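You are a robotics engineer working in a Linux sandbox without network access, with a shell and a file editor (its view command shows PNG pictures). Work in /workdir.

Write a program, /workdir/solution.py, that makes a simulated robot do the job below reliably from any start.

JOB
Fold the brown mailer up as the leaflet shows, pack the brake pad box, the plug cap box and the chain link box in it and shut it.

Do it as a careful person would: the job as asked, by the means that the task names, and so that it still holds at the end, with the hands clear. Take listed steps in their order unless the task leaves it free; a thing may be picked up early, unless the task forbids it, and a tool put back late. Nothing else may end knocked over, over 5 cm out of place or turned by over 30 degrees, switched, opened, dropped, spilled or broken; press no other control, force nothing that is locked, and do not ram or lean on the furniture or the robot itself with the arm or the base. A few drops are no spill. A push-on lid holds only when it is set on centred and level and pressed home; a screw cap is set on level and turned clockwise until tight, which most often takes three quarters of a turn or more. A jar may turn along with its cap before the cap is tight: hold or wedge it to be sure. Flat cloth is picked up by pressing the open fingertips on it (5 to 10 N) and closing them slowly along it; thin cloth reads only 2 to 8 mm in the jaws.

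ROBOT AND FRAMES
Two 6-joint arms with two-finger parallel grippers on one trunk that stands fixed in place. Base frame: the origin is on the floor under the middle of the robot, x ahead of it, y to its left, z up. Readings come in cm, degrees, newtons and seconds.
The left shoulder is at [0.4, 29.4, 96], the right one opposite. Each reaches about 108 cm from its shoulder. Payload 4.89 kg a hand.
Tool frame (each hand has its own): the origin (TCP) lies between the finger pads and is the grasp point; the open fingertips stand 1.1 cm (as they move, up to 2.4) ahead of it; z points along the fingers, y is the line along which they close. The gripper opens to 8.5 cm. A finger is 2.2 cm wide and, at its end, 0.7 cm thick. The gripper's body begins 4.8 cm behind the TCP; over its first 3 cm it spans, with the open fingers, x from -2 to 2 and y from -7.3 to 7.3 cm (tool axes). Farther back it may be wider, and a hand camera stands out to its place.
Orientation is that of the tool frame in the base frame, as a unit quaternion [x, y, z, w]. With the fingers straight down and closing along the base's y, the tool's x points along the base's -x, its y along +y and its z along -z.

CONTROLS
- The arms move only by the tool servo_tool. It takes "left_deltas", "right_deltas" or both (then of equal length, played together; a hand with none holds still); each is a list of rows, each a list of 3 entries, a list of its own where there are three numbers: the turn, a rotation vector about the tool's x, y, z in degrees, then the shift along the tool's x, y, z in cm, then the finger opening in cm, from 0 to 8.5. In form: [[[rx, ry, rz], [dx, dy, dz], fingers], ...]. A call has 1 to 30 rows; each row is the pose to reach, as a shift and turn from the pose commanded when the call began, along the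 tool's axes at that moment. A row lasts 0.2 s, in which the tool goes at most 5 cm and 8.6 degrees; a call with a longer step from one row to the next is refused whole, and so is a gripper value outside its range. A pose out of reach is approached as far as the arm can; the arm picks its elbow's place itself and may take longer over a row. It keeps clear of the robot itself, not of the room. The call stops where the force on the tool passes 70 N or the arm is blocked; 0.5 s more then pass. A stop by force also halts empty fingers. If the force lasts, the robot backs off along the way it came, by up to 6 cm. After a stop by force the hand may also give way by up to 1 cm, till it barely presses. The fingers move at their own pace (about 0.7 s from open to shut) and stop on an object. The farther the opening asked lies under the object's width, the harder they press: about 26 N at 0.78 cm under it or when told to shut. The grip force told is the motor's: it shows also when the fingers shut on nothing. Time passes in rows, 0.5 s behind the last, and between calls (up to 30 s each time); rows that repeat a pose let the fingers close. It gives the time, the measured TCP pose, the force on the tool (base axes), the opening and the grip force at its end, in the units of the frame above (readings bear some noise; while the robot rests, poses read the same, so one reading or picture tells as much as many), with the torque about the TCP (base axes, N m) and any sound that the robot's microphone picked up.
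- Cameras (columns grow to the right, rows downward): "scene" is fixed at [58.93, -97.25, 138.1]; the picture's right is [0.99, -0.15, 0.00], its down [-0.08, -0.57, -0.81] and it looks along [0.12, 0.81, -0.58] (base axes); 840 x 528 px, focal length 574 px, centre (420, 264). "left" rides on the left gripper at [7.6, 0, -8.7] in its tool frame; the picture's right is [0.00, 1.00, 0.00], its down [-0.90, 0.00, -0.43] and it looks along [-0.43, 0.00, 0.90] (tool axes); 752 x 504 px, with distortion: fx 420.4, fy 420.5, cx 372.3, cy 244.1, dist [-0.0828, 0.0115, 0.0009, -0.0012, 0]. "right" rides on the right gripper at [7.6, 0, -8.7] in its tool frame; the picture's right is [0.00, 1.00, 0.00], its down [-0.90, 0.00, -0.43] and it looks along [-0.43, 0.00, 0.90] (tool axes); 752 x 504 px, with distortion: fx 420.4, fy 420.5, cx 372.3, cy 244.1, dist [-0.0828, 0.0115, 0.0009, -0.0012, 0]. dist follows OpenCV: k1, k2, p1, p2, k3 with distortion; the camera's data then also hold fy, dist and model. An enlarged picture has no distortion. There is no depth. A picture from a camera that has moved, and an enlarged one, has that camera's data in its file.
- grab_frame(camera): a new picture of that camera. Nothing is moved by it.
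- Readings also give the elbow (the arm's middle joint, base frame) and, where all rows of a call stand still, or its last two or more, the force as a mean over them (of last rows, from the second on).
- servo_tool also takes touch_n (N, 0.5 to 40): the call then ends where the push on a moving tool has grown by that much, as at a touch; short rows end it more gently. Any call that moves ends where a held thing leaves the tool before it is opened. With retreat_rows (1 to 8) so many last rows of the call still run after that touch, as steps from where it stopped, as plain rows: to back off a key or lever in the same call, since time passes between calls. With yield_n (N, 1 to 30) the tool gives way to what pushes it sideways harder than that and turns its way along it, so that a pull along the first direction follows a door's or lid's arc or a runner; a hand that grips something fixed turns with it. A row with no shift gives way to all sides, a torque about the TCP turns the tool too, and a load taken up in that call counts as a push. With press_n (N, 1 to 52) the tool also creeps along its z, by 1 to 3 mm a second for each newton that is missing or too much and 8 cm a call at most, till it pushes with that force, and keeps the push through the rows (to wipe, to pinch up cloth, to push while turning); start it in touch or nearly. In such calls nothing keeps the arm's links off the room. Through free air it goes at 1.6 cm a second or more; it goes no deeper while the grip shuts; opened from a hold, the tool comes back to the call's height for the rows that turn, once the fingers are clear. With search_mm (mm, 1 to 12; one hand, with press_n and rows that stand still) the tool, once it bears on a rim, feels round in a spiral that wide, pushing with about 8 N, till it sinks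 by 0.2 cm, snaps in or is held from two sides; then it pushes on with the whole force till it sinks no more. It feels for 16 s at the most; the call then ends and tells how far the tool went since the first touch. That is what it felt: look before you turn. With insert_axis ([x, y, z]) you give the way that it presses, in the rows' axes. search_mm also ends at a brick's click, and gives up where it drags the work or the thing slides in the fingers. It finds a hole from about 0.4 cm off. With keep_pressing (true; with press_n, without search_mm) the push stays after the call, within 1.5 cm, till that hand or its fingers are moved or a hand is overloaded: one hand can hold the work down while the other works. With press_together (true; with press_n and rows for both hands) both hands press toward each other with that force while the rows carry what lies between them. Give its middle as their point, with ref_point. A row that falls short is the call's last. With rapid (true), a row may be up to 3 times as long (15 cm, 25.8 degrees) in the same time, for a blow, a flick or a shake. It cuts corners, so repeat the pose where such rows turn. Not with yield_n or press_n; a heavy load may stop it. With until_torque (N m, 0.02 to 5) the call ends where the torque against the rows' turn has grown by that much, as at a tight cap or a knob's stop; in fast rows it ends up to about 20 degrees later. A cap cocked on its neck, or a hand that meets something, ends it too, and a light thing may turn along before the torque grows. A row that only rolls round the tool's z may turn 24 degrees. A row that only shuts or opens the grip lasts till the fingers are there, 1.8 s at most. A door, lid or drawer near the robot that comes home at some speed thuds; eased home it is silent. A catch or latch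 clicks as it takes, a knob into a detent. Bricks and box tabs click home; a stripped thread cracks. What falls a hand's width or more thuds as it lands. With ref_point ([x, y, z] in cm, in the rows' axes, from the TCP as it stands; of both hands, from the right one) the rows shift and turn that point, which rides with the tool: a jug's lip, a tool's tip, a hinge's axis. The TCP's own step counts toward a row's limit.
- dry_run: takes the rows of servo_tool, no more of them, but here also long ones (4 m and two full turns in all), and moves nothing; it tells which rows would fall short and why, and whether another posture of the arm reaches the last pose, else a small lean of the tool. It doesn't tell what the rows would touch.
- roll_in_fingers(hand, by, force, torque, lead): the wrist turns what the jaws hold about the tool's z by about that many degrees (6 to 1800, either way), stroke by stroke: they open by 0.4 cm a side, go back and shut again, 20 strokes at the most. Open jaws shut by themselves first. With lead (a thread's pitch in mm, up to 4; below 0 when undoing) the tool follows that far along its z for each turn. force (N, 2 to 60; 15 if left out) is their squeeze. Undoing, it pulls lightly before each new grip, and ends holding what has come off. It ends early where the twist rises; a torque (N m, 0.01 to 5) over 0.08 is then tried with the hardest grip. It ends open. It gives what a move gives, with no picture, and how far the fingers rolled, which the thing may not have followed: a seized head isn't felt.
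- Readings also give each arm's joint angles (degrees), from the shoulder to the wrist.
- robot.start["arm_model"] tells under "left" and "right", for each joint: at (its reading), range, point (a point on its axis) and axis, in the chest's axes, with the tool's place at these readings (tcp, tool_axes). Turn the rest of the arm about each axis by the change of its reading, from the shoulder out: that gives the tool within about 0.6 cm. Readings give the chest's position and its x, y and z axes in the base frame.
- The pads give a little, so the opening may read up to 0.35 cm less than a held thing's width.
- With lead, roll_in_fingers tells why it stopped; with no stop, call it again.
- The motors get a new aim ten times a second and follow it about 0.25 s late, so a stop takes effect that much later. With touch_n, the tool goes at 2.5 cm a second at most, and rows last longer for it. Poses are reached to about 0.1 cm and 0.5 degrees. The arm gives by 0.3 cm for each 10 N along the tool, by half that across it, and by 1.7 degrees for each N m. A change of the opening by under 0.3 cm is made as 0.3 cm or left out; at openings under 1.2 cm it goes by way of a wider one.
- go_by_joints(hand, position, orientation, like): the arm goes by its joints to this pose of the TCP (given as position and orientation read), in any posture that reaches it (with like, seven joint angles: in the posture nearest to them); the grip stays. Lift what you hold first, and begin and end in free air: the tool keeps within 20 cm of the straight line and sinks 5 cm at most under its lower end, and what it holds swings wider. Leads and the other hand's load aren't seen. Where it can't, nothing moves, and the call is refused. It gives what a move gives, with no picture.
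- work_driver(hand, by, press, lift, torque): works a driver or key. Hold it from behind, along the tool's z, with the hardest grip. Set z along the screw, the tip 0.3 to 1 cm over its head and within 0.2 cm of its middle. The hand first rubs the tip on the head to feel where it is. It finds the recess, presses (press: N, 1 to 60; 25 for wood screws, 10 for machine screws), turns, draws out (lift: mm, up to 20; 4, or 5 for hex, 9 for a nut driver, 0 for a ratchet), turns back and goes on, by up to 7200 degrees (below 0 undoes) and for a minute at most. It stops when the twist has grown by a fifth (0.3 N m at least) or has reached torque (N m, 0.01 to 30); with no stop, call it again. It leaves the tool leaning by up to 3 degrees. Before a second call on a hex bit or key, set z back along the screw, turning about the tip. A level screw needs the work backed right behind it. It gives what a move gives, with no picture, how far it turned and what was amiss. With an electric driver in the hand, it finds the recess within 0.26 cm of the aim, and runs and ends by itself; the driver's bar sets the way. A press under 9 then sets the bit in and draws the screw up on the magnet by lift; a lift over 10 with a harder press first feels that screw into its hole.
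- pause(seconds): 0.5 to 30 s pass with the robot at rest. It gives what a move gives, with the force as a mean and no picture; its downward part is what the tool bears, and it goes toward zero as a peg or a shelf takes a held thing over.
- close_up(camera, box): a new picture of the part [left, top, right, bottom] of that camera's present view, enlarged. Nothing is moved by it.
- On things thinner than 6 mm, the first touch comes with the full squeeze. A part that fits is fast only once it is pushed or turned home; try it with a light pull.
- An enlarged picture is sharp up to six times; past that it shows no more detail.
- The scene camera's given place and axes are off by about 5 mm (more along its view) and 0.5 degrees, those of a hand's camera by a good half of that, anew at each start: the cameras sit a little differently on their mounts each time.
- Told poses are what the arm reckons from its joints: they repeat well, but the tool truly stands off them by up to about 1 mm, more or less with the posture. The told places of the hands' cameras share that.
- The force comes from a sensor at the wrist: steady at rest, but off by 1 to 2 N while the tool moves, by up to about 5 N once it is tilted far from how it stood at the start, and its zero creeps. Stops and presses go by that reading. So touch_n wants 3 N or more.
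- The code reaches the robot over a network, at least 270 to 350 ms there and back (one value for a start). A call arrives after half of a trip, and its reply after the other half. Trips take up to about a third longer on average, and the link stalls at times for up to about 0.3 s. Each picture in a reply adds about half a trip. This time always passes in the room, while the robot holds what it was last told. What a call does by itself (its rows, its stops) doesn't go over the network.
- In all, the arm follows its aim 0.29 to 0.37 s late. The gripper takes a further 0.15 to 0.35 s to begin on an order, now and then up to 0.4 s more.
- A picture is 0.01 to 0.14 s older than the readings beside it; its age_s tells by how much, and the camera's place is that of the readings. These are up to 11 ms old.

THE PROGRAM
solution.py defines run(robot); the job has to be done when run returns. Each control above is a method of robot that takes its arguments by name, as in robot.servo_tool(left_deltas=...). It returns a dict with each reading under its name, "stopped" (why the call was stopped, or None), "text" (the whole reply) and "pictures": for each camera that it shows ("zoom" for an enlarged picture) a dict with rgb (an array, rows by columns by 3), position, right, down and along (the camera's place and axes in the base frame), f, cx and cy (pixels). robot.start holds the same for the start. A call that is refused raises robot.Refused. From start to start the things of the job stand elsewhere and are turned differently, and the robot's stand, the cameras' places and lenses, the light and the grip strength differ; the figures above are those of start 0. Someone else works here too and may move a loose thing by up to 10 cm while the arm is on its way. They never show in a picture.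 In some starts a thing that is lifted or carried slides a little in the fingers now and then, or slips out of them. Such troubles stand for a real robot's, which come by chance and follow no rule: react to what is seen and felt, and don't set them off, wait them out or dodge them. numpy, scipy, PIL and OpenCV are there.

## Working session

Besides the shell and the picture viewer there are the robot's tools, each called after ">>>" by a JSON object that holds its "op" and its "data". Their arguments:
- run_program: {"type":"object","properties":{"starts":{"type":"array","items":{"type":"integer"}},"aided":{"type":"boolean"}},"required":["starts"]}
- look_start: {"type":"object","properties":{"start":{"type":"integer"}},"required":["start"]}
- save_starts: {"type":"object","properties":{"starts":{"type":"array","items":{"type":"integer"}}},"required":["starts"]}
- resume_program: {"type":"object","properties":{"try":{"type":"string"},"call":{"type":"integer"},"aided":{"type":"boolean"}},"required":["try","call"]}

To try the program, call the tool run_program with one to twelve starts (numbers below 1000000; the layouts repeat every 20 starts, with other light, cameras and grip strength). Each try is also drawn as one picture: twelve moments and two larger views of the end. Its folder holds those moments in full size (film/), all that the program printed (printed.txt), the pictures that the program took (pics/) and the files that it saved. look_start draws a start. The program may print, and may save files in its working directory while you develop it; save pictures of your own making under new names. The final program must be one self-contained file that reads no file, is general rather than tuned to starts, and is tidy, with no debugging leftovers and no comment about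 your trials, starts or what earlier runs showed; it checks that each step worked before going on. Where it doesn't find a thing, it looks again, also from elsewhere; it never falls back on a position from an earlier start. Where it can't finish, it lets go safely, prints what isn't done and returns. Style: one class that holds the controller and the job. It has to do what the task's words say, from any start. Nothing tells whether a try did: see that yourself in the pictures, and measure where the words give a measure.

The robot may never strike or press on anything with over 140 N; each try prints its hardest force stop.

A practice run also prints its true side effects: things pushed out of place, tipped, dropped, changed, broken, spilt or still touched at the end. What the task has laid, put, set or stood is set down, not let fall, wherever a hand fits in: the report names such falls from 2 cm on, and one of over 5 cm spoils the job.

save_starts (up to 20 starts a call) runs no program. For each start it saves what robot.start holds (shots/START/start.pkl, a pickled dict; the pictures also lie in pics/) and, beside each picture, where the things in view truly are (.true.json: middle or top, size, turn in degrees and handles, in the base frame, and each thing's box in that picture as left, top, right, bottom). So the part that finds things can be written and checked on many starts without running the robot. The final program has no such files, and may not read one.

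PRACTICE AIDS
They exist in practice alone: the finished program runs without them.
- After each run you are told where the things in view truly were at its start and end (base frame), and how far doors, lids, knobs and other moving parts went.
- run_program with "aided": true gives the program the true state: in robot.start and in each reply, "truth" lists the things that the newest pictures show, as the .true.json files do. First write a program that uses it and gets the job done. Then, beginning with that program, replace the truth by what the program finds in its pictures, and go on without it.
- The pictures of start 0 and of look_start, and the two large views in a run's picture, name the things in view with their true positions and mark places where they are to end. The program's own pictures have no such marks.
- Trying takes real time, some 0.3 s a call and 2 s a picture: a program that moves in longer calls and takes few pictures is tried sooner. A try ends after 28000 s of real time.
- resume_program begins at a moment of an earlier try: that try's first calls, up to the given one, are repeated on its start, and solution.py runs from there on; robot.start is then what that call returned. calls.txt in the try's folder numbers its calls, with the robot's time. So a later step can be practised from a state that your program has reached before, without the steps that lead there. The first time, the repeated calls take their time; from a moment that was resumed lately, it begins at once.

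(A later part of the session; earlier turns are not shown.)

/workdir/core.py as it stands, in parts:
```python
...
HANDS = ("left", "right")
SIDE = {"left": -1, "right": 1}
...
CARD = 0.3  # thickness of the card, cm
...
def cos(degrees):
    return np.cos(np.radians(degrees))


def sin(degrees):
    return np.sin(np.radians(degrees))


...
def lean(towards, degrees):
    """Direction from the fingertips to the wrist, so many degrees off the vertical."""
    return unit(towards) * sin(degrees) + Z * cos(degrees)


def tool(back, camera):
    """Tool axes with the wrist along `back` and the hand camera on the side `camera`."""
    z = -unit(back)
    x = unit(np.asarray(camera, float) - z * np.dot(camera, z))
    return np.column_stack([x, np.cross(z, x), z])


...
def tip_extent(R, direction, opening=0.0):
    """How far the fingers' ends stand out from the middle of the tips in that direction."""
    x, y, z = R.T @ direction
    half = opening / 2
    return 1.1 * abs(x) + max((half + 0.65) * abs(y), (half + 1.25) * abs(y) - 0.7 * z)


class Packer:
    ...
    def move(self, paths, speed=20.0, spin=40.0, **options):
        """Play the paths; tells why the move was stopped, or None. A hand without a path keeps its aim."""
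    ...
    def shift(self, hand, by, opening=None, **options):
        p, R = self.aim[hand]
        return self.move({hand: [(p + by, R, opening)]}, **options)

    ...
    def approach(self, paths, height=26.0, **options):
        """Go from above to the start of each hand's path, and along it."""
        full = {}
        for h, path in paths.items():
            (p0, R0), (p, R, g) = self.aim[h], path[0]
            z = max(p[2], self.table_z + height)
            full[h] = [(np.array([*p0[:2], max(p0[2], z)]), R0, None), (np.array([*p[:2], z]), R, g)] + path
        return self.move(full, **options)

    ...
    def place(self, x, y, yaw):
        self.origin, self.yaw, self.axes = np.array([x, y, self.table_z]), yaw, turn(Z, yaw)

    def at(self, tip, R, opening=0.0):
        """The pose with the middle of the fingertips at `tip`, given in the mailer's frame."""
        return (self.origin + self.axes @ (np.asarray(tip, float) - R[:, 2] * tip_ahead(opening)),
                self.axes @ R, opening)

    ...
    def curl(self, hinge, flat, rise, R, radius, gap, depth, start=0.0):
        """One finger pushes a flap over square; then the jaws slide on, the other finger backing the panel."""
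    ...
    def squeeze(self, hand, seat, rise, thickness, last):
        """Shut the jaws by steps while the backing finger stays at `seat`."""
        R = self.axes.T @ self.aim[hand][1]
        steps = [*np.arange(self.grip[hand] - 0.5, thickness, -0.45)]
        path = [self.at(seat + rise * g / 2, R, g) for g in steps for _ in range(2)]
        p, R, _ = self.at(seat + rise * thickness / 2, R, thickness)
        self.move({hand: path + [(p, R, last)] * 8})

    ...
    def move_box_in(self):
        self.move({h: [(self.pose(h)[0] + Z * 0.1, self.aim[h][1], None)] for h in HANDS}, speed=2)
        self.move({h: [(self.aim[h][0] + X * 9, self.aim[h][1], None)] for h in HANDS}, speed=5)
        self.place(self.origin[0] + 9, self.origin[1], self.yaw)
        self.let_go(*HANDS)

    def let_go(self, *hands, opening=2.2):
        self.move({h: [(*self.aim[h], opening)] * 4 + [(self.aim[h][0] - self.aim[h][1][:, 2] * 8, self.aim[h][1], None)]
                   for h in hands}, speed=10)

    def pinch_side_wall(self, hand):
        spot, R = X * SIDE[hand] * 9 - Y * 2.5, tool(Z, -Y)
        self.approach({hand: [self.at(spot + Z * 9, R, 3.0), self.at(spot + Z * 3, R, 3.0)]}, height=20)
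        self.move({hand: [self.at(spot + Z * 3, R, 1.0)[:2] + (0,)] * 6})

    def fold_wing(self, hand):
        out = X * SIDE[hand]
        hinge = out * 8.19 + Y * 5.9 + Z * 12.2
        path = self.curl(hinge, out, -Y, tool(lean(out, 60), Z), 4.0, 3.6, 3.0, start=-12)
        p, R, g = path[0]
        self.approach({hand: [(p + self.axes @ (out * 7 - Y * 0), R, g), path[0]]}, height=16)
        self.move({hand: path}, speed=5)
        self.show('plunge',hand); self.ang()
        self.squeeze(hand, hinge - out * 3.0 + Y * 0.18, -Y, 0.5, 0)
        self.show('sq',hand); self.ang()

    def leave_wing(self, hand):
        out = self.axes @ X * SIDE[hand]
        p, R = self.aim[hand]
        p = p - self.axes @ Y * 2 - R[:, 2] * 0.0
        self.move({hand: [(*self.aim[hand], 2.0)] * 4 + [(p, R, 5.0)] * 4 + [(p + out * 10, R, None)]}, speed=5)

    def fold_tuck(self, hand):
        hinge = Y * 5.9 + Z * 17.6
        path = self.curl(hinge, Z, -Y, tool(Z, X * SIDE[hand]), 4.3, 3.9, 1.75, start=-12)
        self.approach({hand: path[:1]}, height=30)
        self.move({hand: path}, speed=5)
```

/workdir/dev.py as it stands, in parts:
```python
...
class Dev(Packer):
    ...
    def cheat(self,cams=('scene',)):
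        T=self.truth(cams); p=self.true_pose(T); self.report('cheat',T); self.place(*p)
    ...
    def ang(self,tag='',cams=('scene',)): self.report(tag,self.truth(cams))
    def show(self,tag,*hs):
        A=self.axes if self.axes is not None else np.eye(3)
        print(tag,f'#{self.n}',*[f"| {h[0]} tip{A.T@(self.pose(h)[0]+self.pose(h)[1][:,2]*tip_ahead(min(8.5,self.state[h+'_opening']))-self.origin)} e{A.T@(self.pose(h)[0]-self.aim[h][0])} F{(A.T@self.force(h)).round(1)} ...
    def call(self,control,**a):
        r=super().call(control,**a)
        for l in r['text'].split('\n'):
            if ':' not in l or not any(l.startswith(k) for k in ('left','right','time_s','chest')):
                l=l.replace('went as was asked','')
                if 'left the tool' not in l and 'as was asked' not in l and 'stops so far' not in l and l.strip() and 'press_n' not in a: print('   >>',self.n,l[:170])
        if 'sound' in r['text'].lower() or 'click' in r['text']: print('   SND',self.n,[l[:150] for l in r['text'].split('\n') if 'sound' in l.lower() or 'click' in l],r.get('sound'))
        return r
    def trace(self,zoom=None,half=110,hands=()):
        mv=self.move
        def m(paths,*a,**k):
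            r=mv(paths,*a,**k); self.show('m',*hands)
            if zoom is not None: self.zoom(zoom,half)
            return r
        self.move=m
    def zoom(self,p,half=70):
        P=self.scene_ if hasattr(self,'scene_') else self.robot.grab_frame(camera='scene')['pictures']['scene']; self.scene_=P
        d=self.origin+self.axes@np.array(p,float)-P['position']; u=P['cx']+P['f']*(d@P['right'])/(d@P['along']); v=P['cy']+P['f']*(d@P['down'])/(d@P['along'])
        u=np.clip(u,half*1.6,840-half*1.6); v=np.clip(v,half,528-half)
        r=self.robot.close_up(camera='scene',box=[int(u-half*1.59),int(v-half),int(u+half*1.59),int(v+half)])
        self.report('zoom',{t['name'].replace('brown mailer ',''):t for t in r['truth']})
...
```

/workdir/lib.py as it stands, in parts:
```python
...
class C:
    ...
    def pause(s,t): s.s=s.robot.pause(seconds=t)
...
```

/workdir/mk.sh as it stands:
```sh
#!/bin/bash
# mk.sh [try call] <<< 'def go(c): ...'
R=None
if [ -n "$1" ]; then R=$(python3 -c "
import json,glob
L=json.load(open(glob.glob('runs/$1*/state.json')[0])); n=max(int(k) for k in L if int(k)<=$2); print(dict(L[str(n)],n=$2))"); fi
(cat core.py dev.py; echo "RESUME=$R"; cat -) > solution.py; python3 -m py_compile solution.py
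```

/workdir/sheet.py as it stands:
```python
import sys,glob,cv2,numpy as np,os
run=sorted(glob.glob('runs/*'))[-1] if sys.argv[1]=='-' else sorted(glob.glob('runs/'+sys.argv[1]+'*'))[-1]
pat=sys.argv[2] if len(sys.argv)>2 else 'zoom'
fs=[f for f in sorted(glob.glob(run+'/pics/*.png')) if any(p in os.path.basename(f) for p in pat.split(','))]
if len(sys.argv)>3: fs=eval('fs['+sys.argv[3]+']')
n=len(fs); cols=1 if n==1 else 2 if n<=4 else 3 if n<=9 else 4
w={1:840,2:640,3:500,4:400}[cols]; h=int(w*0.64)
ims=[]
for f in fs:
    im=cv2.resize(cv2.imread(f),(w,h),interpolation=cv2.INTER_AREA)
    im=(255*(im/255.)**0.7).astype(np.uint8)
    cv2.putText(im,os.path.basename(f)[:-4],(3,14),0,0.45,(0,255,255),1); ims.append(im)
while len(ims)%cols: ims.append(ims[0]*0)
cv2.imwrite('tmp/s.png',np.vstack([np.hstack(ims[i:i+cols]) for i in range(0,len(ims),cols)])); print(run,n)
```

View /workdir/start0/pics/000_scene.png

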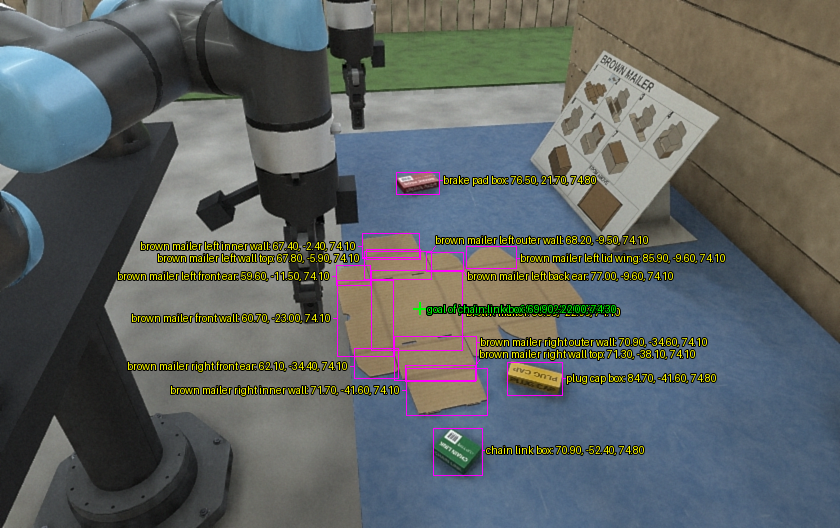

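View /workdir/tmp/leaf.png

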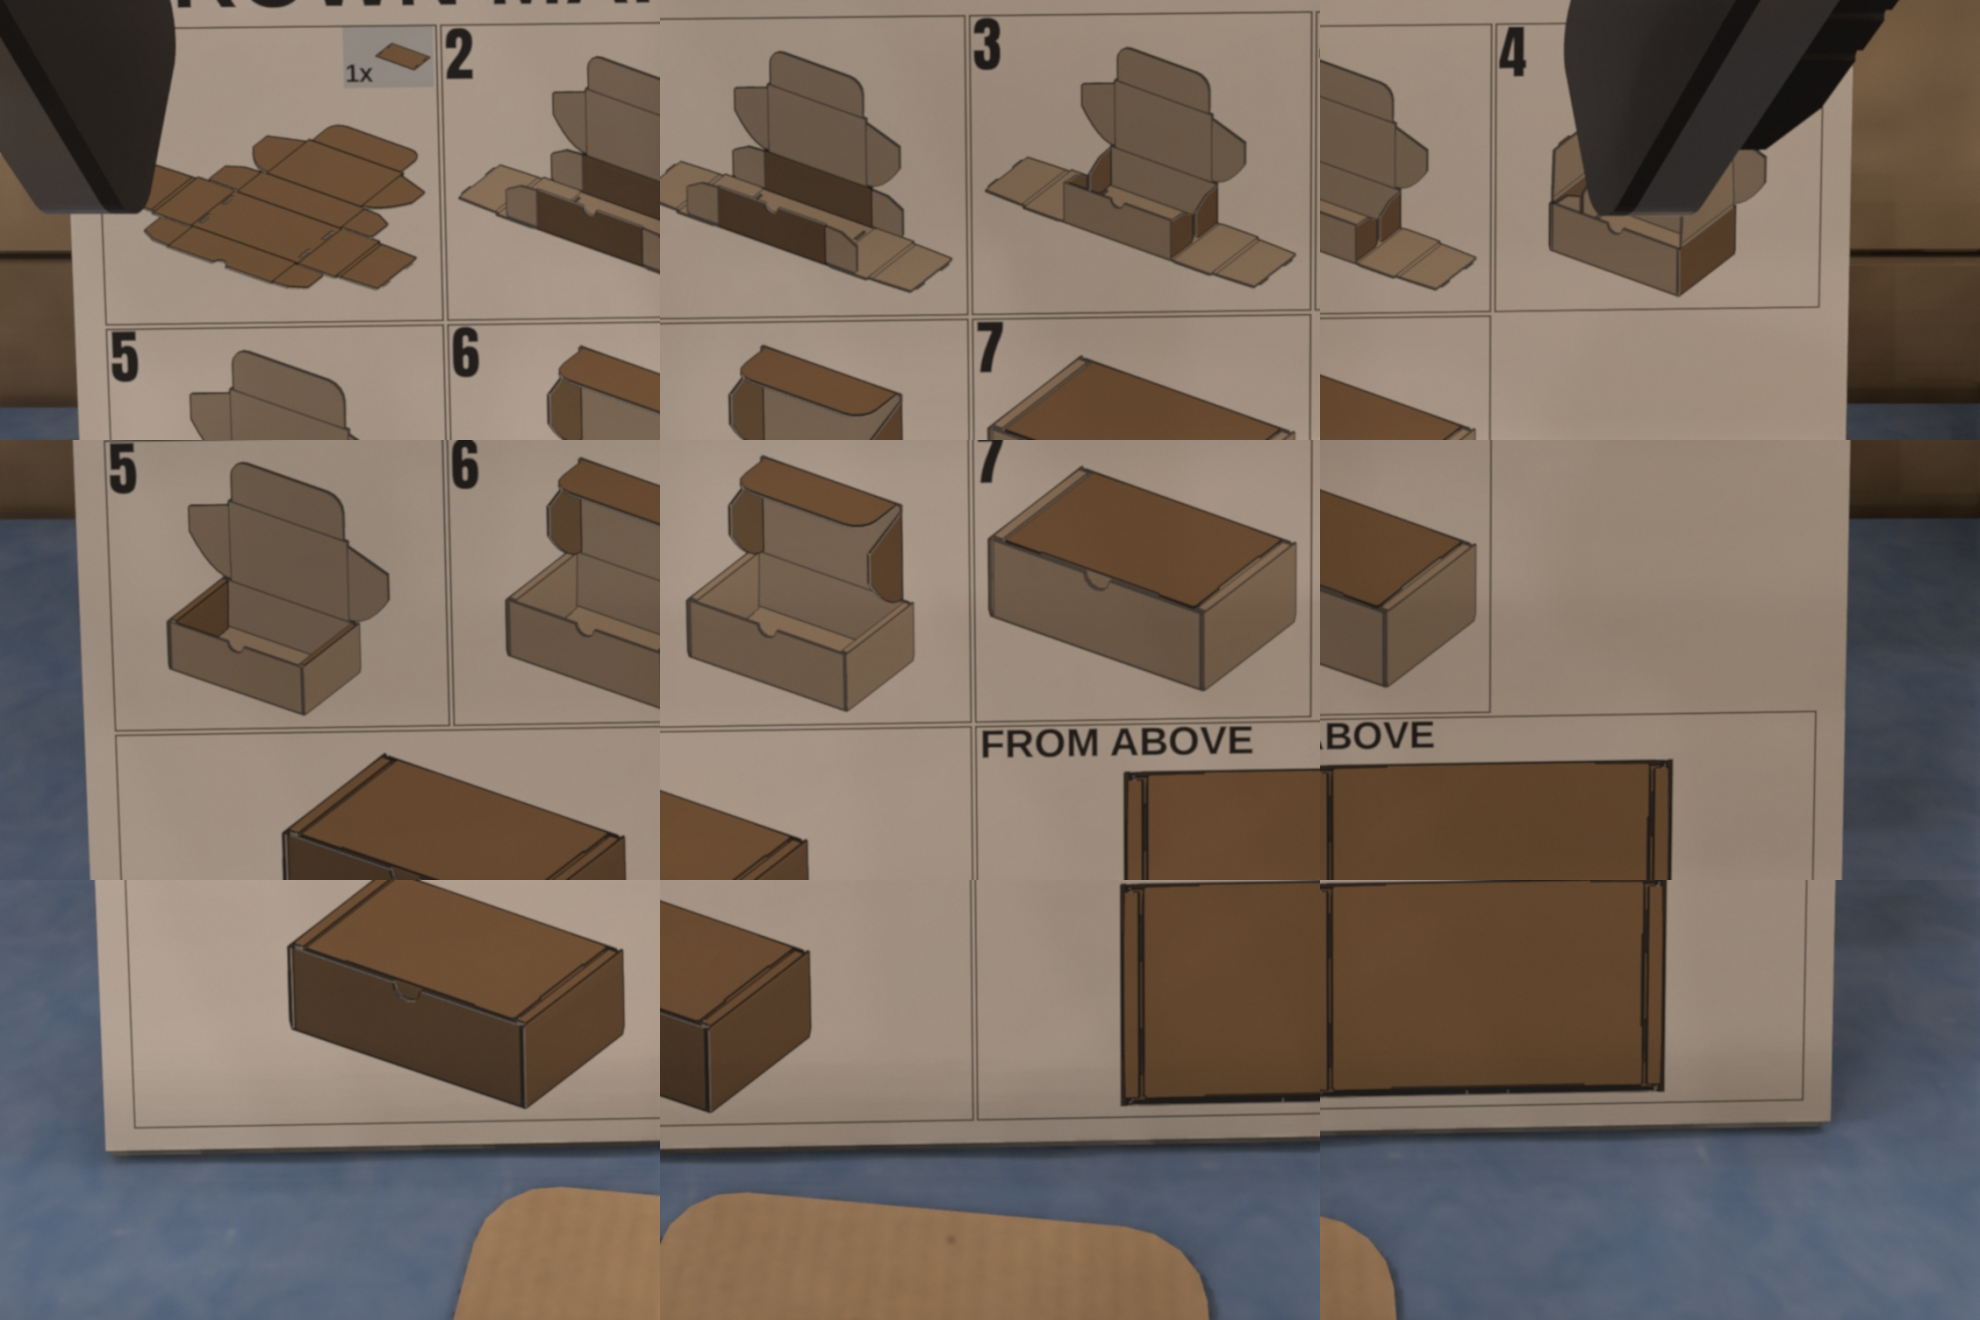

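```bash
cd /workdir && ./mk.sh 024 118 <<'EOF'
def dry(c,hand,poses,tag=''):
    p0,R0=c.sent[hand]
    rows=[[Rotation.from_matrix(R0.T@R).as_rotvec(degrees=True).tolist(),(R0.T@(p-p0)).tolist(),float(g)] for p,R,g in poses]
    r=c.robot.dry_run(**{hand+'_deltas':rows}); print(tag,r['text'][:500])
def go(c):
    c.ang()
    p,R=c.aim['right']
    c.move({'right':[(p,R,8.0)]*8}); c.ang('open')
    c.shift('right',c.axes@X*4,speed=3); c.ang('out4')
    c.shift('right',c.axes@X*6,speed=5); c.ang('out10')
    hinge = Y * 5.9 + Z * 17.6
    for cam in (X,-X):
        path = c.curl(hinge, Z, -Y, tool(Z, cam), 4.3, 3.9, 1.75, start=-12)
        p,R,g=path[0]
        dry(c,'right',[(p+Z*3+c.axes@X*15,R,g),(p+Z*3,R,g),path[0],path[6],path[12],path[-1]],'cam')
    print(c.state['right_joint angles'],c.state['left_joint angles'],c.state['right_elbow'],c.state['left_elbow'])
    c.approach({'right': c.curl(hinge, Z, -Y, tool(Z, X), 4.3, 3.9, 1.75, start=-12)[:1]}, height=30)
    print(c.state['text']); c.show('a')
    c.robot.grab_frame(camera='scene')
EOF
```

```text
(no output)
```

>>> {"op": "resume_program", "data": {"try": "024_start9", "call": 118, "aided": true}}

```text
start 9: the program ran to its end; ended at 360 s after 11 calls; force stops 0; side effects: parts mailer lid is still touched; parts mailer left dust is still touched; picture: runs/025_start9/film.png
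truly, at the start (base frame, cm): brown mailer middle [72.3, -11.1, 74.1], turned -89.0 degrees; brake pad box middle [83.0, 23.7, 74.8], turned 144.0 degrees; brown mailer inside top [72.7, -11.1, 74.3], turned -89.0 degrees; plug cap box middle [98.9, -36.7, 74.8], turned 36.0 degrees; chain link box middle [69.7, -45.1, 74.8], turned 106.0 degrees; brown mailer left inner wall middle [72.2, 8.7, 74.1], turned to 0.0 degrees (shut 90.0, open 0.0); brown mailer left wall top middle [72.2, 5.1, 74.1], turned to 0.0 degrees (shut 90.0, open 0.0); brown mailer left front ear middle [63.5, 0.4, 74.1], turned to -0.0 degrees (shut 90.0, open 0.0); brown mailer left outer wall middle [72.2, 1.5, 74.1], turned to -0.0 degrees (shut 90.0, open 0.0); brown mailer left back ear middle [81.0, 0.5, 74.1], turned to 0.0 degrees (shut 90.0, open 0.0); brown mailer front wall middle [63.5, -11.1, 74.1], turned to -0.0 degrees (shut 90.0, open 0.0); brown mailer right inner wall middle [72.5, -30.8, 74.1], turned to 0.0 degrees (shut 90.0, open 0.0); brown mailer right wall top middle [72.5, -27.2, 74.1], turned to 0.0 degrees (shut 90.0, open 0.0); brown mailer left lid wing middle [89.9, -0.3, 74.1], turned to 0.0 degrees (shut 90.0, open 0.0); brown mailer back wall middle [81.3, -11.0, 74.1], turned to -0.0 degrees (shut 90.0, open 0.0); brown mailer right front ear middle [63.7, -22.6, 74.1], turned to -0.0 degrees (shut 90.0, open 0.0)
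truly, at the end (base frame, cm): brown mailer middle [74.4, 0.3, 74.2], turned -88.0 degrees; brake pad box middle [83.0, 23.7, 74.8], turned 144.0 degrees; brown mailer inside top [74.8, 0.3, 74.3], turned -88.0 degrees; plug cap box middle [98.9, -36.7, 74.8], turned 36.0 degrees; chain link box middle [69.7, -45.1, 74.8], turned 106.0 degrees; brown mailer left lid wing middle [79.6, 6.3, 86.2], turned to 172.0 degrees (shut 90.0, open 0.0); brown mailer lid middle [80.2, 0.5, 86.1], turned to -0.4 degrees (shut 90.0, open 0.0); brown mailer left wall top middle [74.1, 9.3, 80.7], turned to 81.0 degrees (shut 90.0, open 0.0); brown mailer tuck flap middle [80.3, 0.5, 94.5], turned to 0.8 degrees (shut 90.0, open 0.0); brown mailer left inner wall middle [74.1, 8.9, 77.6], turned to 98.3 degrees (shut 90.0, open 0.0); brown mailer left outer wall middle [74.1, 9.6, 77.4], turned to 89.6 degrees (shut 90.0, open 0.0); brown mailer back wall middle [80.0, 0.5, 77.4], turned to 89.6 degrees (shut 90.0, open 0.0); brown mailer left front ear middle [70.9, 9.2, 77.3], turned to 89.5 degrees (shut 90.0, open 0.0); brown mailer right lid wing middle [78.1, -7.5, 86.2], turned to 97.9 degrees (shut 90.0, open 0.0); brown mailer front wall middle [68.7, 0.1, 77.4], turned to 89.5 degrees (shut 90.0, open 0.0); brown mailer right wall top middle [74.7, -8.7, 80.7], turned to 81.8 degrees (shut 90.0, open 0.0)
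truly, parts that move: brown mailer left inner wall turns from 90 (shut) to 0 (open) degrees: 0 at the start, 0 to 99.5 on the way, 98.3 at the end; brown mailer left wall top turns from 90 (shut) to 0 (open) degrees: 0 at the start, 0 to 81 on the way, 81 at the end; brown mailer left front ear turns from 90 (shut) to 0 (open) degrees: -0 at the start, -0 to 89.5 on the way, 89.5 at the end; brown mailer left outer wall turns from 90 (shut) to 0 (open) degrees: -0 at the start, -0 to 89.9 on the way, 89.6 at the end; brown mailer left back ear turns from 90 (shut) to 0 (open) degrees: 0 at the start, 0 to 89.5 on the way, 89.5 at the end; brown mailer front wall turns from 90 (shut) to 0 (open) degrees: -0 at the start, -0 to 89.5 on the way, 89.5 at the end; brown mailer right inner wall turns from 90 (shut) to 0 (open) degrees: 0 at the start, 0 to 99 on the way, 97.5 at the end; brown mailer right wall top turns from 90 (shut) to 0 (open) degrees: 0 at the start, 0 to 81.9 on the way, 81.8 at the end
  [] #119 lBE=90 lI=98 lW=172 lT=81 rBE=90 rI=98 rW=172 rO=90 rT=82 pose [ 74.2   0.4 -90. ] tilt 0 off [-0.1  0.1] -0.6
  [open] #121 lBE=90 lI=98 lW=172 lO=90 lT=81 rI=98 rW=121 rO=90 rT=82 pose [ 74.3    0.3  -88.47] tilt 0 off [0.  0.2] 0.9
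  [out4] #123 lBE=90 lI=98 lW=172 lO=90 lT=81 rI=98 rW=98 rO=90 rT=82 pose [ 74.4    0.3  -88.46] tilt 0 off [0.  0.3] 0.9
  [out10] #125 B=90 lBE=90 lI=98 lW=172 lO=90 lT=81 rBE=90 rW=98 rT=82 pose [ 74.4   0.3 -88. ] tilt 0 off [0.  0.3] 1.4
cam right hand would fall short: row 1, 2, 3, 4, 5, 6 (row 1: joint 6 at its end (1 is at the shoulder); short by 8.9 cm and 112.0 degrees; another posture of the arm reaches the last pose)
cam right hand would fall short: row 2, 3 (row 2: joint 3 at its end (1 is at the shoulder); short by 3.2 cm and 0.0 degrees; another posture of the arm reaches the last pose)
[-7.2, 47.9, 0.0, 77.7, 112.6, 30.8, 74.8] [0.0, 49.9, 0.0, 78.0, 129.3, 30.1, 91.6] [37.4, -45.29, 124.51] [38.5, 41.31, 123.39]
time_s: 359.4
left_position: [79.76, 7.67, 87.53]
left_orientation: [0.616, -0.608, 0.356, 0.351]
left_wrist_force: [0.6, 1.3, 1.4]
left_ft_torque: [0.01, 0.09, -0.03]
left_opening: 0.81
left_finger_force: 24.5
left_joint angles: [0.0, 49.9, 0.0, 78.0, 129.3, 30.0, 91.6]
left_elbow: [38.5, 41.31, 123.39]
right_position: [81.57, -10.85, 103.98]
right_orientation: [0.893, 0.154, 0.297, -0.3]
right_wrist_force: [0.0, -0.3, -1.2]
right_ft_torque: [0.11, -0.1, 0.0]
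right_opening: 3.87
right_finger_force: 0.2
right_joint angles: [2.2, 32.3, 0.0, 85.3, 153.3, 52.4, 175.2]
right_elbow: [28.7, -40.4, 131.91]
right hand out of reach, approached as far as the arm can: row 14 (row 14: joint 6 at its end (1 is at the shoulder); short by 0.7 cm and 7.0 degrees)
right joints allow a turn about the tool's z of: [0.0, -350.0]
chest position: [-0.0, 0.0, 95.99]
chest axes: [[1.0, 0.0, 0.0], [0.0, 1.0, 0.0], [0.0, 0.0, 1.0]]
a #128 | l tip[-5.21  5.74 12.32] e[-0.02 -0.09  0.12] F[-1.3  0.6  1.4] g0.81 | r tip[ 9.83  8.35 28.53] e[11.23 -2.91  6.11] F[ 0.3 -0.  -1.2] g3.87
```

```bash
cd /workdir && python3 - <<'EOF'
s=open('core.py').read()
i=s.index('    def fold_wing(self, hand):')
s=s[:i]+'''    def fold_wing(self, hand):
        out = X * SIDE[hand]
        hinge = out * 8.19 + Y * 5.8 + Z * 12.2
        path = self.curl(hinge, out, -Y, tool(lean(out, 60), Z), 4.0, 3.6, 3.0, start=-12)
        p, R, g = path[0]
        self.approach({hand: [(p + self.axes @ out * 7, R, g), path[0]]}, height=16)
        self.move({hand: path}, speed=5)
        self.squeeze(hand, hinge - out * 3.0 + Y * 0.18, -Y, 0.5, 0)

    def leave_wing(self, hand):
        """Let the wing spring back while one finger still backs the lid."""
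        out = X * SIDE[hand]
        R, seat = self.axes.T @ self.aim[hand][1], out * 5.19 + Y * 6.2 + Z * 12.2
        path = [self.at(seat - Y * g / 2, R, g) for g in np.arange(1.3, 5.6, 0.6) for _ in range(2)]
        p, R, g = path[-1]
        self.move({hand: path + [path[-1]] * 3 + [(p + self.axes @ out * 5, R, g)]}, speed=4)
        self.shift(hand, self.axes @ out * 6)

    def fold_tuck(self, hand):
        hinge = X * SIDE[hand] * 1.5 + Y * 5.8 + Z * 17.63
        path = self.curl(hinge, Z, -Y, tool(Z, X * SIDE[hand]), 4.3, 3.9, 1.45, start=-12)
        p, R, g = path[0]
        self.approach({hand: [(p + self.axes @ X * SIDE[hand] * 14, R, g), path[0]]}, height=20)
        self.move({hand: path}, speed=5)

    def lid_pose(self, hand, angle, setback, tilt, gap=3.9):
        """The rear fingertip on the lid, `setback` behind the tuck's crease, with the lid shut by `angle`."""
        along, normal = lean(-Y, angle), lean(-Y, angle - 90)
        touch = X * SIDE[hand] * 1.5 + Y * 5.7 + Z * 6.66 + along * (10.97 - setback) + normal * CARD / 2
        return self.at(touch + lean(-Y, tilt + 90) * gap / 2, tool(lean(-Y, tilt), X * SIDE[hand]), gap)

    def shut_lid(self, hand):
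        """One finger swings the lid down, the other keeps the tuck bent till it is inside the front wall."""
        path = []
        for angle in np.linspace(4, 68, 17):
            slant = angle * 36 / 68
            path.append(self.lid_pose(hand, angle, 3.9 * cos(slant - 67) / sin(67) - 0.23, angle - slant))
        path += [self.lid_pose(hand, *key) for key in ((72, 3.2, 20), (78, 2.8, 8), (84, 2.3, 0), (90, 2.0, 0))]
        return path
'''
s=s.replace('''self.move({h: [(self.aim[h][0] + X * 9, self.aim[h][1], None)] for h in HANDS}, speed=5)
        self.place(self.origin[0] + 9,''','''self.move({h: [(self.aim[h][0] + X * 6, self.aim[h][1], None)] for h in HANDS}, speed=5)
        self.place(self.origin[0] + 6,''')
s=s.replace('''            full[h] = [(np.array([*p0[:2], max(p0[2], z)]), R0, None), (np.array([*p[:2], z]), R, g)] + path
''','''            start, end = np.array([*p0[:2], max(p0[2], z)]), np.array([*p[:2], z])
            half_way = tool(-R0[:, 2] - R[:, 2], -X)  # a wide turn passes the middle of the wrist's range
            wide = R0[1, 0] * R[1, 0] < 0 and np.trace(R0.T @ R) < 1
            full[h] = [(start, R0, None)] + [((start + end) / 2, half_way, g)] * int(wide) + [(end, R, g)] + path
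''')
open('core.py','w').write(s)
d=open('dev.py').read()
d=d.replace("if ':' not in l or not any(","if ':' not in l or 'out of reach' in l or not any(")
open('dev.py','w').write(d)
EOF
./mk.sh 023 100 <<'EOF'
def go(c):
    c.move_box_in(); c.cheat()
    c.pinch_side_wall('right')
    c.fold_wing('left'); c.ang('lw')
    c.let_go('right'); c.shift('right',c.axes@X*12)
    c.fold_wing('right'); c.leave_wing('right'); c.ang('rw')
    c.fold_tuck('right'); c.show('tuck'); c.zoom([0,3,10],70)
    c.leave_wing('left'); c.show('left'); c.zoom([0,3,10],70)
    path=c.shut_lid('right')
    for a,b in ((0,8),(8,14),(14,17),(17,19),(19,21)):
        c.move({'right':path[a:b]},speed=4); c.show('s','right'); c.zoom([0,0,8],70)
    c.shift('right',-Z*0.3,speed=1); c.show('press','right'); c.ang()
    c.shift('right',Z*6,speed=3); c.zoom([0,0,8],70); c.robot.pause(seconds=5); c.ang()
EOF
```

```text
(no output)
```

>>> {"op": "resume_program", "data": {"try": "023_start9", "call": 100, "aided": true}}

```text
start 9: the program ran to its end; ended at 399 s after 42 calls; force stops 0; side effects: parts mailer lid is still touched; parts mailer left dust is still touched; picture: runs/026_start9/film.png
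truly, at the start (base frame, cm): brown mailer middle [72.3, -11.1, 74.1], turned -89.0 degrees; brake pad box middle [83.0, 23.7, 74.8], turned 144.0 degrees; brown mailer inside top [72.7, -11.1, 74.3], turned -89.0 degrees; plug cap box middle [98.9, -36.7, 74.8], turned 36.0 degrees; chain link box middle [69.7, -45.1, 74.8], turned 106.0 degrees; brown mailer left inner wall middle [72.2, 8.7, 74.1], turned to 0.0 degrees (shut 90.0, open 0.0); brown mailer left wall top middle [72.2, 5.1, 74.1], turned to 0.0 degrees (shut 90.0, open 0.0); brown mailer left front ear middle [63.5, 0.4, 74.1], turned to -0.0 degrees (shut 90.0, open 0.0); brown mailer left outer wall middle [72.2, 1.5, 74.1], turned to -0.0 degrees (shut 90.0, open 0.0); brown mailer left back ear middle [81.0, 0.5, 74.1], turned to 0.0 degrees (shut 90.0, open 0.0); brown mailer front wall middle [63.5, -11.1, 74.1], turned to -0.0 degrees (shut 90.0, open 0.0); brown mailer right inner wall middle [72.5, -30.8, 74.1], turned to 0.0 degrees (shut 90.0, open 0.0); brown mailer right wall top middle [72.5, -27.2, 74.1], turned to 0.0 degrees (shut 90.0, open 0.0); brown mailer left lid wing middle [89.9, -0.3, 74.1], turned to 0.0 degrees (shut 90.0, open 0.0); brown mailer back wall middle [81.3, -11.0, 74.1], turned to -0.0 degrees (shut 90.0, open 0.0); brown mailer right front ear middle [63.7, -22.6, 74.1], turned to -0.0 degrees (shut 90.0, open 0.0)
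truly, at the end (base frame, cm): brown mailer middle [72.1, 8.8, 74.1], turned -88.0 degrees; brake pad box middle [83.0, 23.7, 74.8], turned 144.0 degrees; plug cap box middle [98.9, -36.7, 74.8], turned 36.0 degrees; brown mailer left lid wing middle [74.7, 17.1, 86.0], turned to 91.3 degrees (shut 90.0, open 0.0); brown mailer left wall top middle [71.8, 17.8, 80.7], turned to 81.1 degrees (shut 90.0, open 0.0); brown mailer lid middle [77.4, 9.0, 86.1], turned to 2.2 degrees (shut 90.0, open 0.0); brown mailer right lid wing middle [75.3, 0.5, 86.0], turned to 85.1 degrees (shut 90.0, open 0.0); brown mailer left inner wall middle [71.8, 17.5, 77.6], turned to 98.2 degrees (shut 90.0, open 0.0); brown mailer left outer wall middle [71.8, 18.2, 77.4], turned to 89.6 degrees (shut 90.0, open 0.0); brown mailer right wall top middle [72.4, -0.2, 80.7], turned to 82.0 degrees (shut 90.0, open 0.0); brown mailer tuck flap middle [74.4, 8.9, 92.8], turned to 61.7 degrees (shut 90.0, open 0.0); brown mailer left front ear middle [68.6, 17.7, 77.3], turned to 89.5 degrees (shut 90.0, open 0.0); brown mailer right front ear middle [69.2, -0.3, 77.3], turned to 89.5 degrees (shut 90.0, open 0.0); brown mailer right inner wall middle [72.4, 0.2, 77.5], turned to 97.3 degrees (shut 90.0, open 0.0); brown mailer right outer wall middle [72.4, -0.5, 77.4], turned to 89.6 degrees (shut 90.0, open 0.0); brown mailer back wall middle [77.7, 9.0, 77.4], turned to 90.8 degrees (shut 90.0, open 0.0)
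truly, parts that move: brown mailer left inner wall turns from 90 (shut) to 0 (open) degrees: 0 at the start, 0 to 99.5 on the way, 98.2 at the end; brown mailer left wall top turns from 90 (shut) to 0 (open) degrees: 0 at the start, 0 to 81.1 on the way, 81.1 at the end; brown mailer left front ear turns from 90 (shut) to 0 (open) degrees: -0 at the start, -0 to 89.5 on the way, 89.5 at the end; brown mailer left outer wall turns from 90 (shut) to 0 (open) degrees: -0 at the start, -0 to 89.9 on the way, 89.6 at the end; brown mailer left back ear turns from 90 (shut) to 0 (open) degrees: 0 at the start, 0 to 89.5 on the way, 89.5 at the end; brown mailer front wall turns from 90 (shut) to 0 (open) degrees: -0 at the start, -0 to 89.5 on the way, 89.5 at the end; brown mailer right inner wall turns from 90 (shut) to 0 (open) degrees: 0 at the start, 0 to 99 on the way, 97.3 at the end; brown mailer right wall top turns from 90 (shut) to 0 (open) degrees: 0 at the start, 0 to 82 on the way, 82 at the end
 rFE=90 rI=98 rO=90 rT=81 pose [ 71.1    0.3  -89.38] tilt 0 off [0.  0.1] 0.6
  [lw] #110 F=89 lBE=90 lI=98 lW=172 lT=81 rFE=90 rI=99 rO=90 rT=82 pose [ 71.1   0.4 -90. ] tilt 0 off [-0.1  0. ] -0.6
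  [rw] #119 B=90 lBE=90 lI=98 lW=172 lO=90 lT=81 rBE=90 rW=79 rO=90 rT=82 pose [ 71.4    0.2  -88.77] tilt 0 off [0.1 0.3] 0.6
tuck #122 | l tip[-5.14  5.71 12.24] e[ 0.04 -0.02  0.04] F[-0.5 -1.4  4.7] g0.75 | r tip[ 1.52  4.12 16.37] e[0.01 0.05 0.15] F[-1.3  1.4  2.9] g4.16
  [zoom] #123 B=90 F=90 lBE=90 lFE=90 lI=98 lW=172 lO=90 lT=81 rW=79 rT=82 Tuck=109 pose [ 71.4   0.3 -89. ] tilt 0 off [0.  0.3] 0.4
left #125 | l tip[-16.27   3.43  12.31] e[-0.02 -0.03  0.07] F[-0.3  0.8  3. ] g5.84 | r tip[ 1.47  4.05 16.16] e[-0.04 -0.02 -0.03] F[-0.5 -1.4 -0.6] g3.96
  [zoom] #126 B=91 lBE=90 lFE=90 lI=98 lW=92 lO=90 lT=81 Lid=2 rW=79 rT=82 Tuck=62 pose [ 72.1   8.9 -88. ] tilt 0 off [-8.59  1.09] 1.4
s #127 | r tip[ 1.52 -0.48 13.46] e[0.02 0.08 0.02] F[-0.  -0.1 -0.4] g3.96
  [zoom] #128 lBE=90 lFE=90 lI=98 lW=92 lO=90 lT=81 Lid=2 rI=97 rW=84 rT=82 Tuck=62 pose [ 72.    8.9 -88. ] tilt 0 off [-8.59  0.99] 1.4
s #129 | r tip[ 1.53 -2.5  10.33] e[ 0.02 -0.03  0.03] F[ 0.4 -0.9 -0.9] g3.96
  [zoom] #130 lBE=90 lI=98 lW=92 lO=90 lT=81 Lid=2 rFE=90 rI=97 rW=85 rO=90 rT=82 pose [ 72.     8.9  -88.47] tilt 0 off [-8.59  0.99] 0.9
s #131 | r tip[ 1.54 -2.85  8.66] e[0.04 0.07 0.05] F[ 0.9 -0.4 -0.6] g3.96
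  [zoom] #132 lBE=90 lI=98 lW=92 lO=90 lT=81 Lid=2 rFE=90 rI=97 rW=85 rO=90 rT=82 pose [ 72.     8.9  -88.47] tilt 0 off [-8.59  0.99] 0.9
s #133 | r tip[ 1.51 -4.2   8.27] e[ 0.   -0.    0.03] F[-0.3 -0.6 -0.8] g3.96
  [zoom] #134 lBE=90 lI=98 lW=92 lO=90 lT=81 Lid=2 rFE=90 rI=97 rW=85 rO=90 rT=82 pose [ 72.     8.9  -88.47] tilt 0 off [-8.59  0.99] 0.9
s #135 | r tip[ 1.47 -5.18  6.89] e[-0.03  0.03  0.07] F[ 0.3 -1.1  1.6] g3.96
  [zoom] #136 lBE=90 lI=98 lW=91 lO=90 lT=81 Lid=2 rFE=90 rI=97 rW=85 rO=90 rT=82 pose [ 72.1    8.8  -88.16] tilt 0 off [-8.49  1.09] 1.2
press #137 | r tip[ 1.45 -5.15  6.84] e[-0.05  0.05  0.32] F[ 0.1 -1.4  5.4] g4.0
  [] #138 lBE=90 lI=98 lW=91 lO=90 lT=81 Lid=2 rFE=90 rI=97 rW=85 rO=90 rT=82 Tuck=62 pose [ 72.1    8.8  -88.16] tilt 0 off [-8.49  1.09] 1.2
  [zoom] #140 lBE=90 lFE=90 lI=98 lW=91 lO=90 lT=81 Lid=2 rFE=90 rI=97 rW=85 rT=82 Tuck=62 pose [ 72.1   8.8 -88. ] tilt 0 off [-8.49  1.09] 1.4
  [] #142 lBE=90 lFE=90 lI=98 lW=91 lO=90 lT=81 Lid=2 rFE=90 rI=97 rW=85 rT=82 Tuck=62 pose [ 72.1   8.8 -88. ] tilt 0 off [-8.49  1.09] 1.4
```

```bash
cd /workdir && python3 sheet.py - zoom 0:2
```

```text
runs/026_start9 2
```

View /workdir/tmp/s.png

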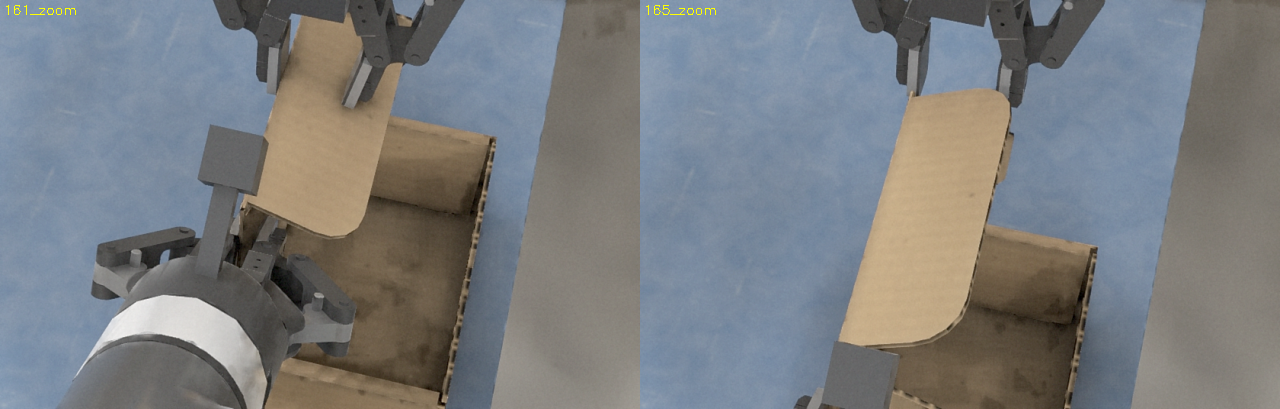

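```bash
cd /workdir && sed -i 's/np.arange(1.3, 5.6, 0.6) for _ in range(2)\]/np.arange(1.3, 7.4, 0.6) for _ in range(2)]/' core.py && grep -n "^11[0-9] \|^12[0-2] " runs/026_start9/calls.txt | tr '\n' ';'; ./mk.sh 026 116 <<'EOF'
def go(c):
    c.ang()
    c.leave_wing('right'); c.ang('rw')
    c.fold_tuck('right'); c.show('tuck'); c.ang()
    c.leave_wing('left'); c.show('left'); c.zoom([0,3,10],70)
    path=c.shut_lid('right')
    for a,b in ((0,8),(8,14),(14,17),(17,19),(19,21)):
        c.move({'right':path[a:b]},speed=4); c.show('s','right'); c.zoom([0,0,8],70)
    c.shift('right',-Z*0.3,speed=1); c.show('press','right'); c.ang()
    c.shift('right',Z*6,speed=3); c.zoom([0,0,8],70); c.robot.pause(seconds=5); c.ang()
EOF
```

```text
110:110 322.2 s grab_frame;111:111 325.4 s servo_tool;112:112 327.1 s servo_tool;113:113 332.1 s servo_tool;114:114 336.9 s servo_tool;115:115 340.0 s servo_tool;116:116 342.9 s servo_tool;117:117 349.1 s servo_tool;118:118 350.7 s servo_tool;119:119 351.1 s grab_frame;120:120 358.3 s servo_tool;121:121 359.8 s servo_tool;122:122 364.4 s servo_tool;
```

>>> {"op": "resume_program", "data": {"try": "026_start9", "call": 116, "aided": true}}

```text
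start 9: the program ran to its end; ended at 404 s after 29 calls; force stops 0; side effects: parts mailer lid is still touched; picture: runs/027_start9/film.png
truly, at the start (base frame, cm): brown mailer middle [72.3, -11.1, 74.1], turned -89.0 degrees; brake pad box middle [83.0, 23.7, 74.8], turned 144.0 degrees; brown mailer inside top [72.7, -11.1, 74.3], turned -89.0 degrees; plug cap box middle [98.9, -36.7, 74.8], turned 36.0 degrees; chain link box middle [69.7, -45.1, 74.8], turned 106.0 degrees; brown mailer left inner wall middle [72.2, 8.7, 74.1], turned to 0.0 degrees (shut 90.0, open 0.0); brown mailer left wall top middle [72.2, 5.1, 74.1], turned to 0.0 degrees (shut 90.0, open 0.0); brown mailer left front ear middle [63.5, 0.4, 74.1], turned to -0.0 degrees (shut 90.0, open 0.0); brown mailer left outer wall middle [72.2, 1.5, 74.1], turned to -0.0 degrees (shut 90.0, open 0.0); brown mailer left back ear middle [81.0, 0.5, 74.1], turned to 0.0 degrees (shut 90.0, open 0.0); brown mailer front wall middle [63.5, -11.1, 74.1], turned to -0.0 degrees (shut 90.0, open 0.0); brown mailer right inner wall middle [72.5, -30.8, 74.1], turned to 0.0 degrees (shut 90.0, open 0.0); brown mailer right wall top middle [72.5, -27.2, 74.1], turned to 0.0 degrees (shut 90.0, open 0.0); brown mailer left lid wing middle [89.9, -0.3, 74.1], turned to 0.0 degrees (shut 90.0, open 0.0); brown mailer back wall middle [81.3, -11.0, 74.1], turned to -0.0 degrees (shut 90.0, open 0.0); brown mailer right front ear middle [63.7, -22.6, 74.1], turned to -0.0 degrees (shut 90.0, open 0.0)
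truly, at the end (base frame, cm): brown mailer middle [70.3, 0.2, 74.1], turned -90.0 degrees; brake pad box middle [83.0, 23.7, 74.8], turned 144.0 degrees; brown mailer inside top [70.7, 0.2, 74.3], turned -90.0 degrees; plug cap box middle [98.9, -36.7, 74.8], turned 36.0 degrees; brown mailer tuck flap middle [64.1, 0.2, 86.4], turned to 49.0 degrees (shut 90.0, open 0.0); brown mailer lid middle [71.3, 0.2, 83.9], turned to 53.1 degrees (shut 90.0, open 0.0); brown mailer right lid wing middle [69.9, -7.7, 81.9], turned to 98.6 degrees (shut 90.0, open 0.0); brown mailer left wall top middle [70.3, 9.2, 80.7], turned to 81.0 degrees (shut 90.0, open 0.0); brown mailer front wall middle [64.7, 0.2, 77.4], turned to 90.7 degrees (shut 90.0, open 0.0); brown mailer left lid wing middle [70.0, 7.8, 82.0], turned to 103.1 degrees (shut 90.0, open 0.0); brown mailer right wall top middle [70.3, -8.9, 80.7], turned to 81.9 degrees (shut 90.0, open 0.0); brown mailer left outer wall middle [70.3, 9.5, 77.4], turned to 89.6 degrees (shut 90.0, open 0.0); brown mailer left inner wall middle [70.3, 8.8, 77.6], turned to 98.3 degrees (shut 90.0, open 0.0); brown mailer right front ear middle [67.2, -8.9, 77.2], turned to 89.5 degrees (shut 90.0, open 0.0); brown mailer right inner wall middle [70.3, -8.5, 77.5], turned to 97.4 degrees (shut 90.0, open 0.0); brown mailer left front ear middle [67.2, 9.2, 77.2], turned to 89.5 degrees (shut 90.0, open 0.0)
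truly, parts that move: brown mailer left inner wall turns from 90 (shut) to 0 (open) degrees: 0 at the start, 0 to 99.5 on the way, 98.3 at the end; brown mailer left wall top turns from 90 (shut) to 0 (open) degrees: 0 at the start, 0 to 81 on the way, 81 at the end; brown mailer left front ear turns from 90 (shut) to 0 (open) degrees: -0 at the start, -0 to 89.5 on the way, 89.5 at the end; brown mailer left outer wall turns from 90 (shut) to 0 (open) degrees: -0 at the start, -0 to 89.9 on the way, 89.6 at the end; brown mailer left back ear turns from 90 (shut) to 0 (open) degrees: 0 at the start, 0 to 89.5 on the way, 89.5 at the end; brown mailer front wall turns from 90 (shut) to 0 (open) degrees: -0 at the start, -0 to 91.2 on the way, 90.7 at the end; brown mailer right inner wall turns from 90 (shut) to 0 (open) degrees: 0 at the start, 0 to 99 on the way, 97.4 at the end; brown mailer right wall top turns from 90 (shut) to 0 (open) degrees: 0 at the start, 0 to 81.9 on the way, 81.9 at the end
  [] #117 lBE=90 lI=98 lW=172 lO=90 lT=81 rBE=90 rI=97 rW=172 rT=82 pose [ 71.2   0.4 -90. ] tilt 0 off [-0.1  0.1] -0.6
  [rw] #121 B=90 lBE=90 lI=98 lW=172 lO=90 lT=81 rI=97 rW=99 rO=90 rT=82 pose [ 71.4    0.3  -89.08] tilt 0 off [0.  0.3] 0.3
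tuck #124 | l tip[-5.13  5.69 12.25] e[ 0.05 -0.04  0.05] F[-1.2 -0.6  4.9] g0.75 | r tip[ 1.51  4.15 16.34] e[0.   0.08 0.14] F[0.1 1.6 3.5] g4.04
  [] #125 B=90 F=90 lBE=90 lFE=90 lI=98 lW=172 lO=90 lT=81 rI=97 rT=82 Tuck=109 pose [ 71.4   0.3 -89. ] tilt 0 off [0.  0.3] 0.4
left #128 | l tip[-16.19   2.51  12.21] e[-0.   -0.04 -0.  ] F[-1.3  1.8  1.8] g7.32 | r tip[ 1.53  4.06 16.34] e[ 0.02 -0.01  0.16] F[ 1.3 -1.2  2.7] g3.87
  [zoom] #129 B=90 lBE=90 lFE=90 lI=98 lW=103 lO=90 lT=81 Lid=6 rI=97 rT=82 Tuck=106 pose [ 71.9   0.3 -90. ] tilt 0 off [0.01 0.8 ] -0.6
s #130 | r tip[ 1.51 -0.59 13.64] e[ 0.01 -0.05  0.2 ] F[-0.4 -1.4  3. ] g4.0
  [zoom] #131 B=91 F=90 lBE=90 lFE=90 lI=98 lW=103 lO=90 lT=81 Lid=33 rI=97 rT=82 Tuck=100 pose [ 71.9   0.3 -90. ] tilt 0 off [0.01 0.8 ] -0.6
s #132 | r tip[ 1.54 -2.48 10.45] e[ 0.04 -0.02  0.15] F[ 0.2 -1.8  2.1] g3.96
  [zoom] #133 F=90 lI=98 lW=103 lO=90 lT=81 Lid=58 rFE=90 rI=97 rW=99 rO=90 rT=82 Tuck=90 pose [ 72.4    0.2  -89.38] tilt 0 off [0.11 1.3 ] 0.0
s #134 | r tip[ 1.55 -2.91  8.72] e[0.05 0.01 0.11] F[-0.3 -0.8  0.5] g3.96
  [zoom] #135 F=90 lI=98 lW=103 lO=90 lT=81 Lid=69 rFE=90 rI=97 rW=99 rO=90 rT=82 Tuck=82 pose [ 72.7    0.2  -89.39] tilt 0 off [0.12 1.6 ] -0.0
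s #136 | r tip[ 1.53 -4.14  8.3 ] e[0.02 0.05 0.07] F[-0.5  0.5  0.8] g3.87
  [zoom] #137 F=90 lFE=90 lW=103 lO=90 lT=81 Lid=77 rFE=90 rI=97 rW=99 rO=90 rT=82 Tuck=61 pose [ 72.1    0.2  -89.69] tilt 0 off [0.11 1.  ] -0.3
s #138 | r tip[ 1.5  -5.01  7.2 ] e[-0.01  0.19  0.38] F[1.2 2.1 7.9] g3.96
  [zoom] #139 F=91 lFE=90 lW=103 lO=90 lT=81 Lid=86 rFE=90 rI=97 rW=99 rO=90 rT=82 Tuck=49 pose [ 71.7    0.2  -89.69] tilt 1 off [0.11 0.6 ] -0.3
press #140 | r tip[ 1.48 -4.94  7.06] e[-0.02  0.25  0.54] F[ 0.8  2.2 12. ] g4.0
  [] #141 B=91 F=91 lFE=90 lW=103 lO=90 lT=81 Lid=87 rFE=90 rI=97 rW=99 rO=90 rT=82 Tuck=46 pose [ 71.7    0.2  -89.69] tilt 0 off [0.11 0.6 ] -0.3
  [zoom] #143 F=91 lBE=90 lI=98 lW=103 lO=90 lT=81 Lid=53 rFE=90 rI=97 rW=99 rT=82 Tuck=49 pose [ 70.3   0.2 -90. ] tilt 0 off [ 0.09 -0.8 ] -0.6
  [] #145 F=91 lBE=90 lI=98 lW=103 lO=90 lT=81 Lid=53 rFE=90 rI=97 rW=99 rT=82 Tuck=49 pose [ 70.3   0.2 -90. ] tilt 0 off [ 0.09 -0.8 ] -0.6
```

```bash
cd /workdir && cat >> core.py <<'EOF'

    def back_up(self, hand):
        """Set a fingertip behind the back wall, so that the box cannot slide away from the push on the tuck."""
        out = X * SIDE[hand]
        R = tool(lean(out + 0.45 * Y, 52), -Y)
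        tip = out * 3.5 + Y * (5.8 + tip_extent(R, -Y)) + Z * 2.8
        self.move({hand: [self.at(tip + out * 13 + Y * 3 + Z * 6, R), self.at(tip + out * 8 + Y * 2.5, R),
                          self.at(tip + Y * 2, R)]})
        self.move({hand: [self.at(tip, R)]}, speed=2)
EOF
./mk.sh 027 129 <<'EOF'
def go(c):
    c.back_up('left'); c.show('left'); c.zoom([0,3,10],70)
    path=c.shut_lid('right')
    for a,b in ((0,8),(8,14),(14,17),(17,19),(19,21)):
        c.move({'right':path[a:b]},speed=4); c.show('s'); c.zoom([0,0,8],70)
    c.shift('right',-Z*0.3,speed=1); c.show('press','right'); c.ang()
    c.shift('right',Z*6,speed=3); c.zoom([0,0,8],70); c.robot.pause(seconds=5); c.ang()
EOF
```

```text
(no output)
```

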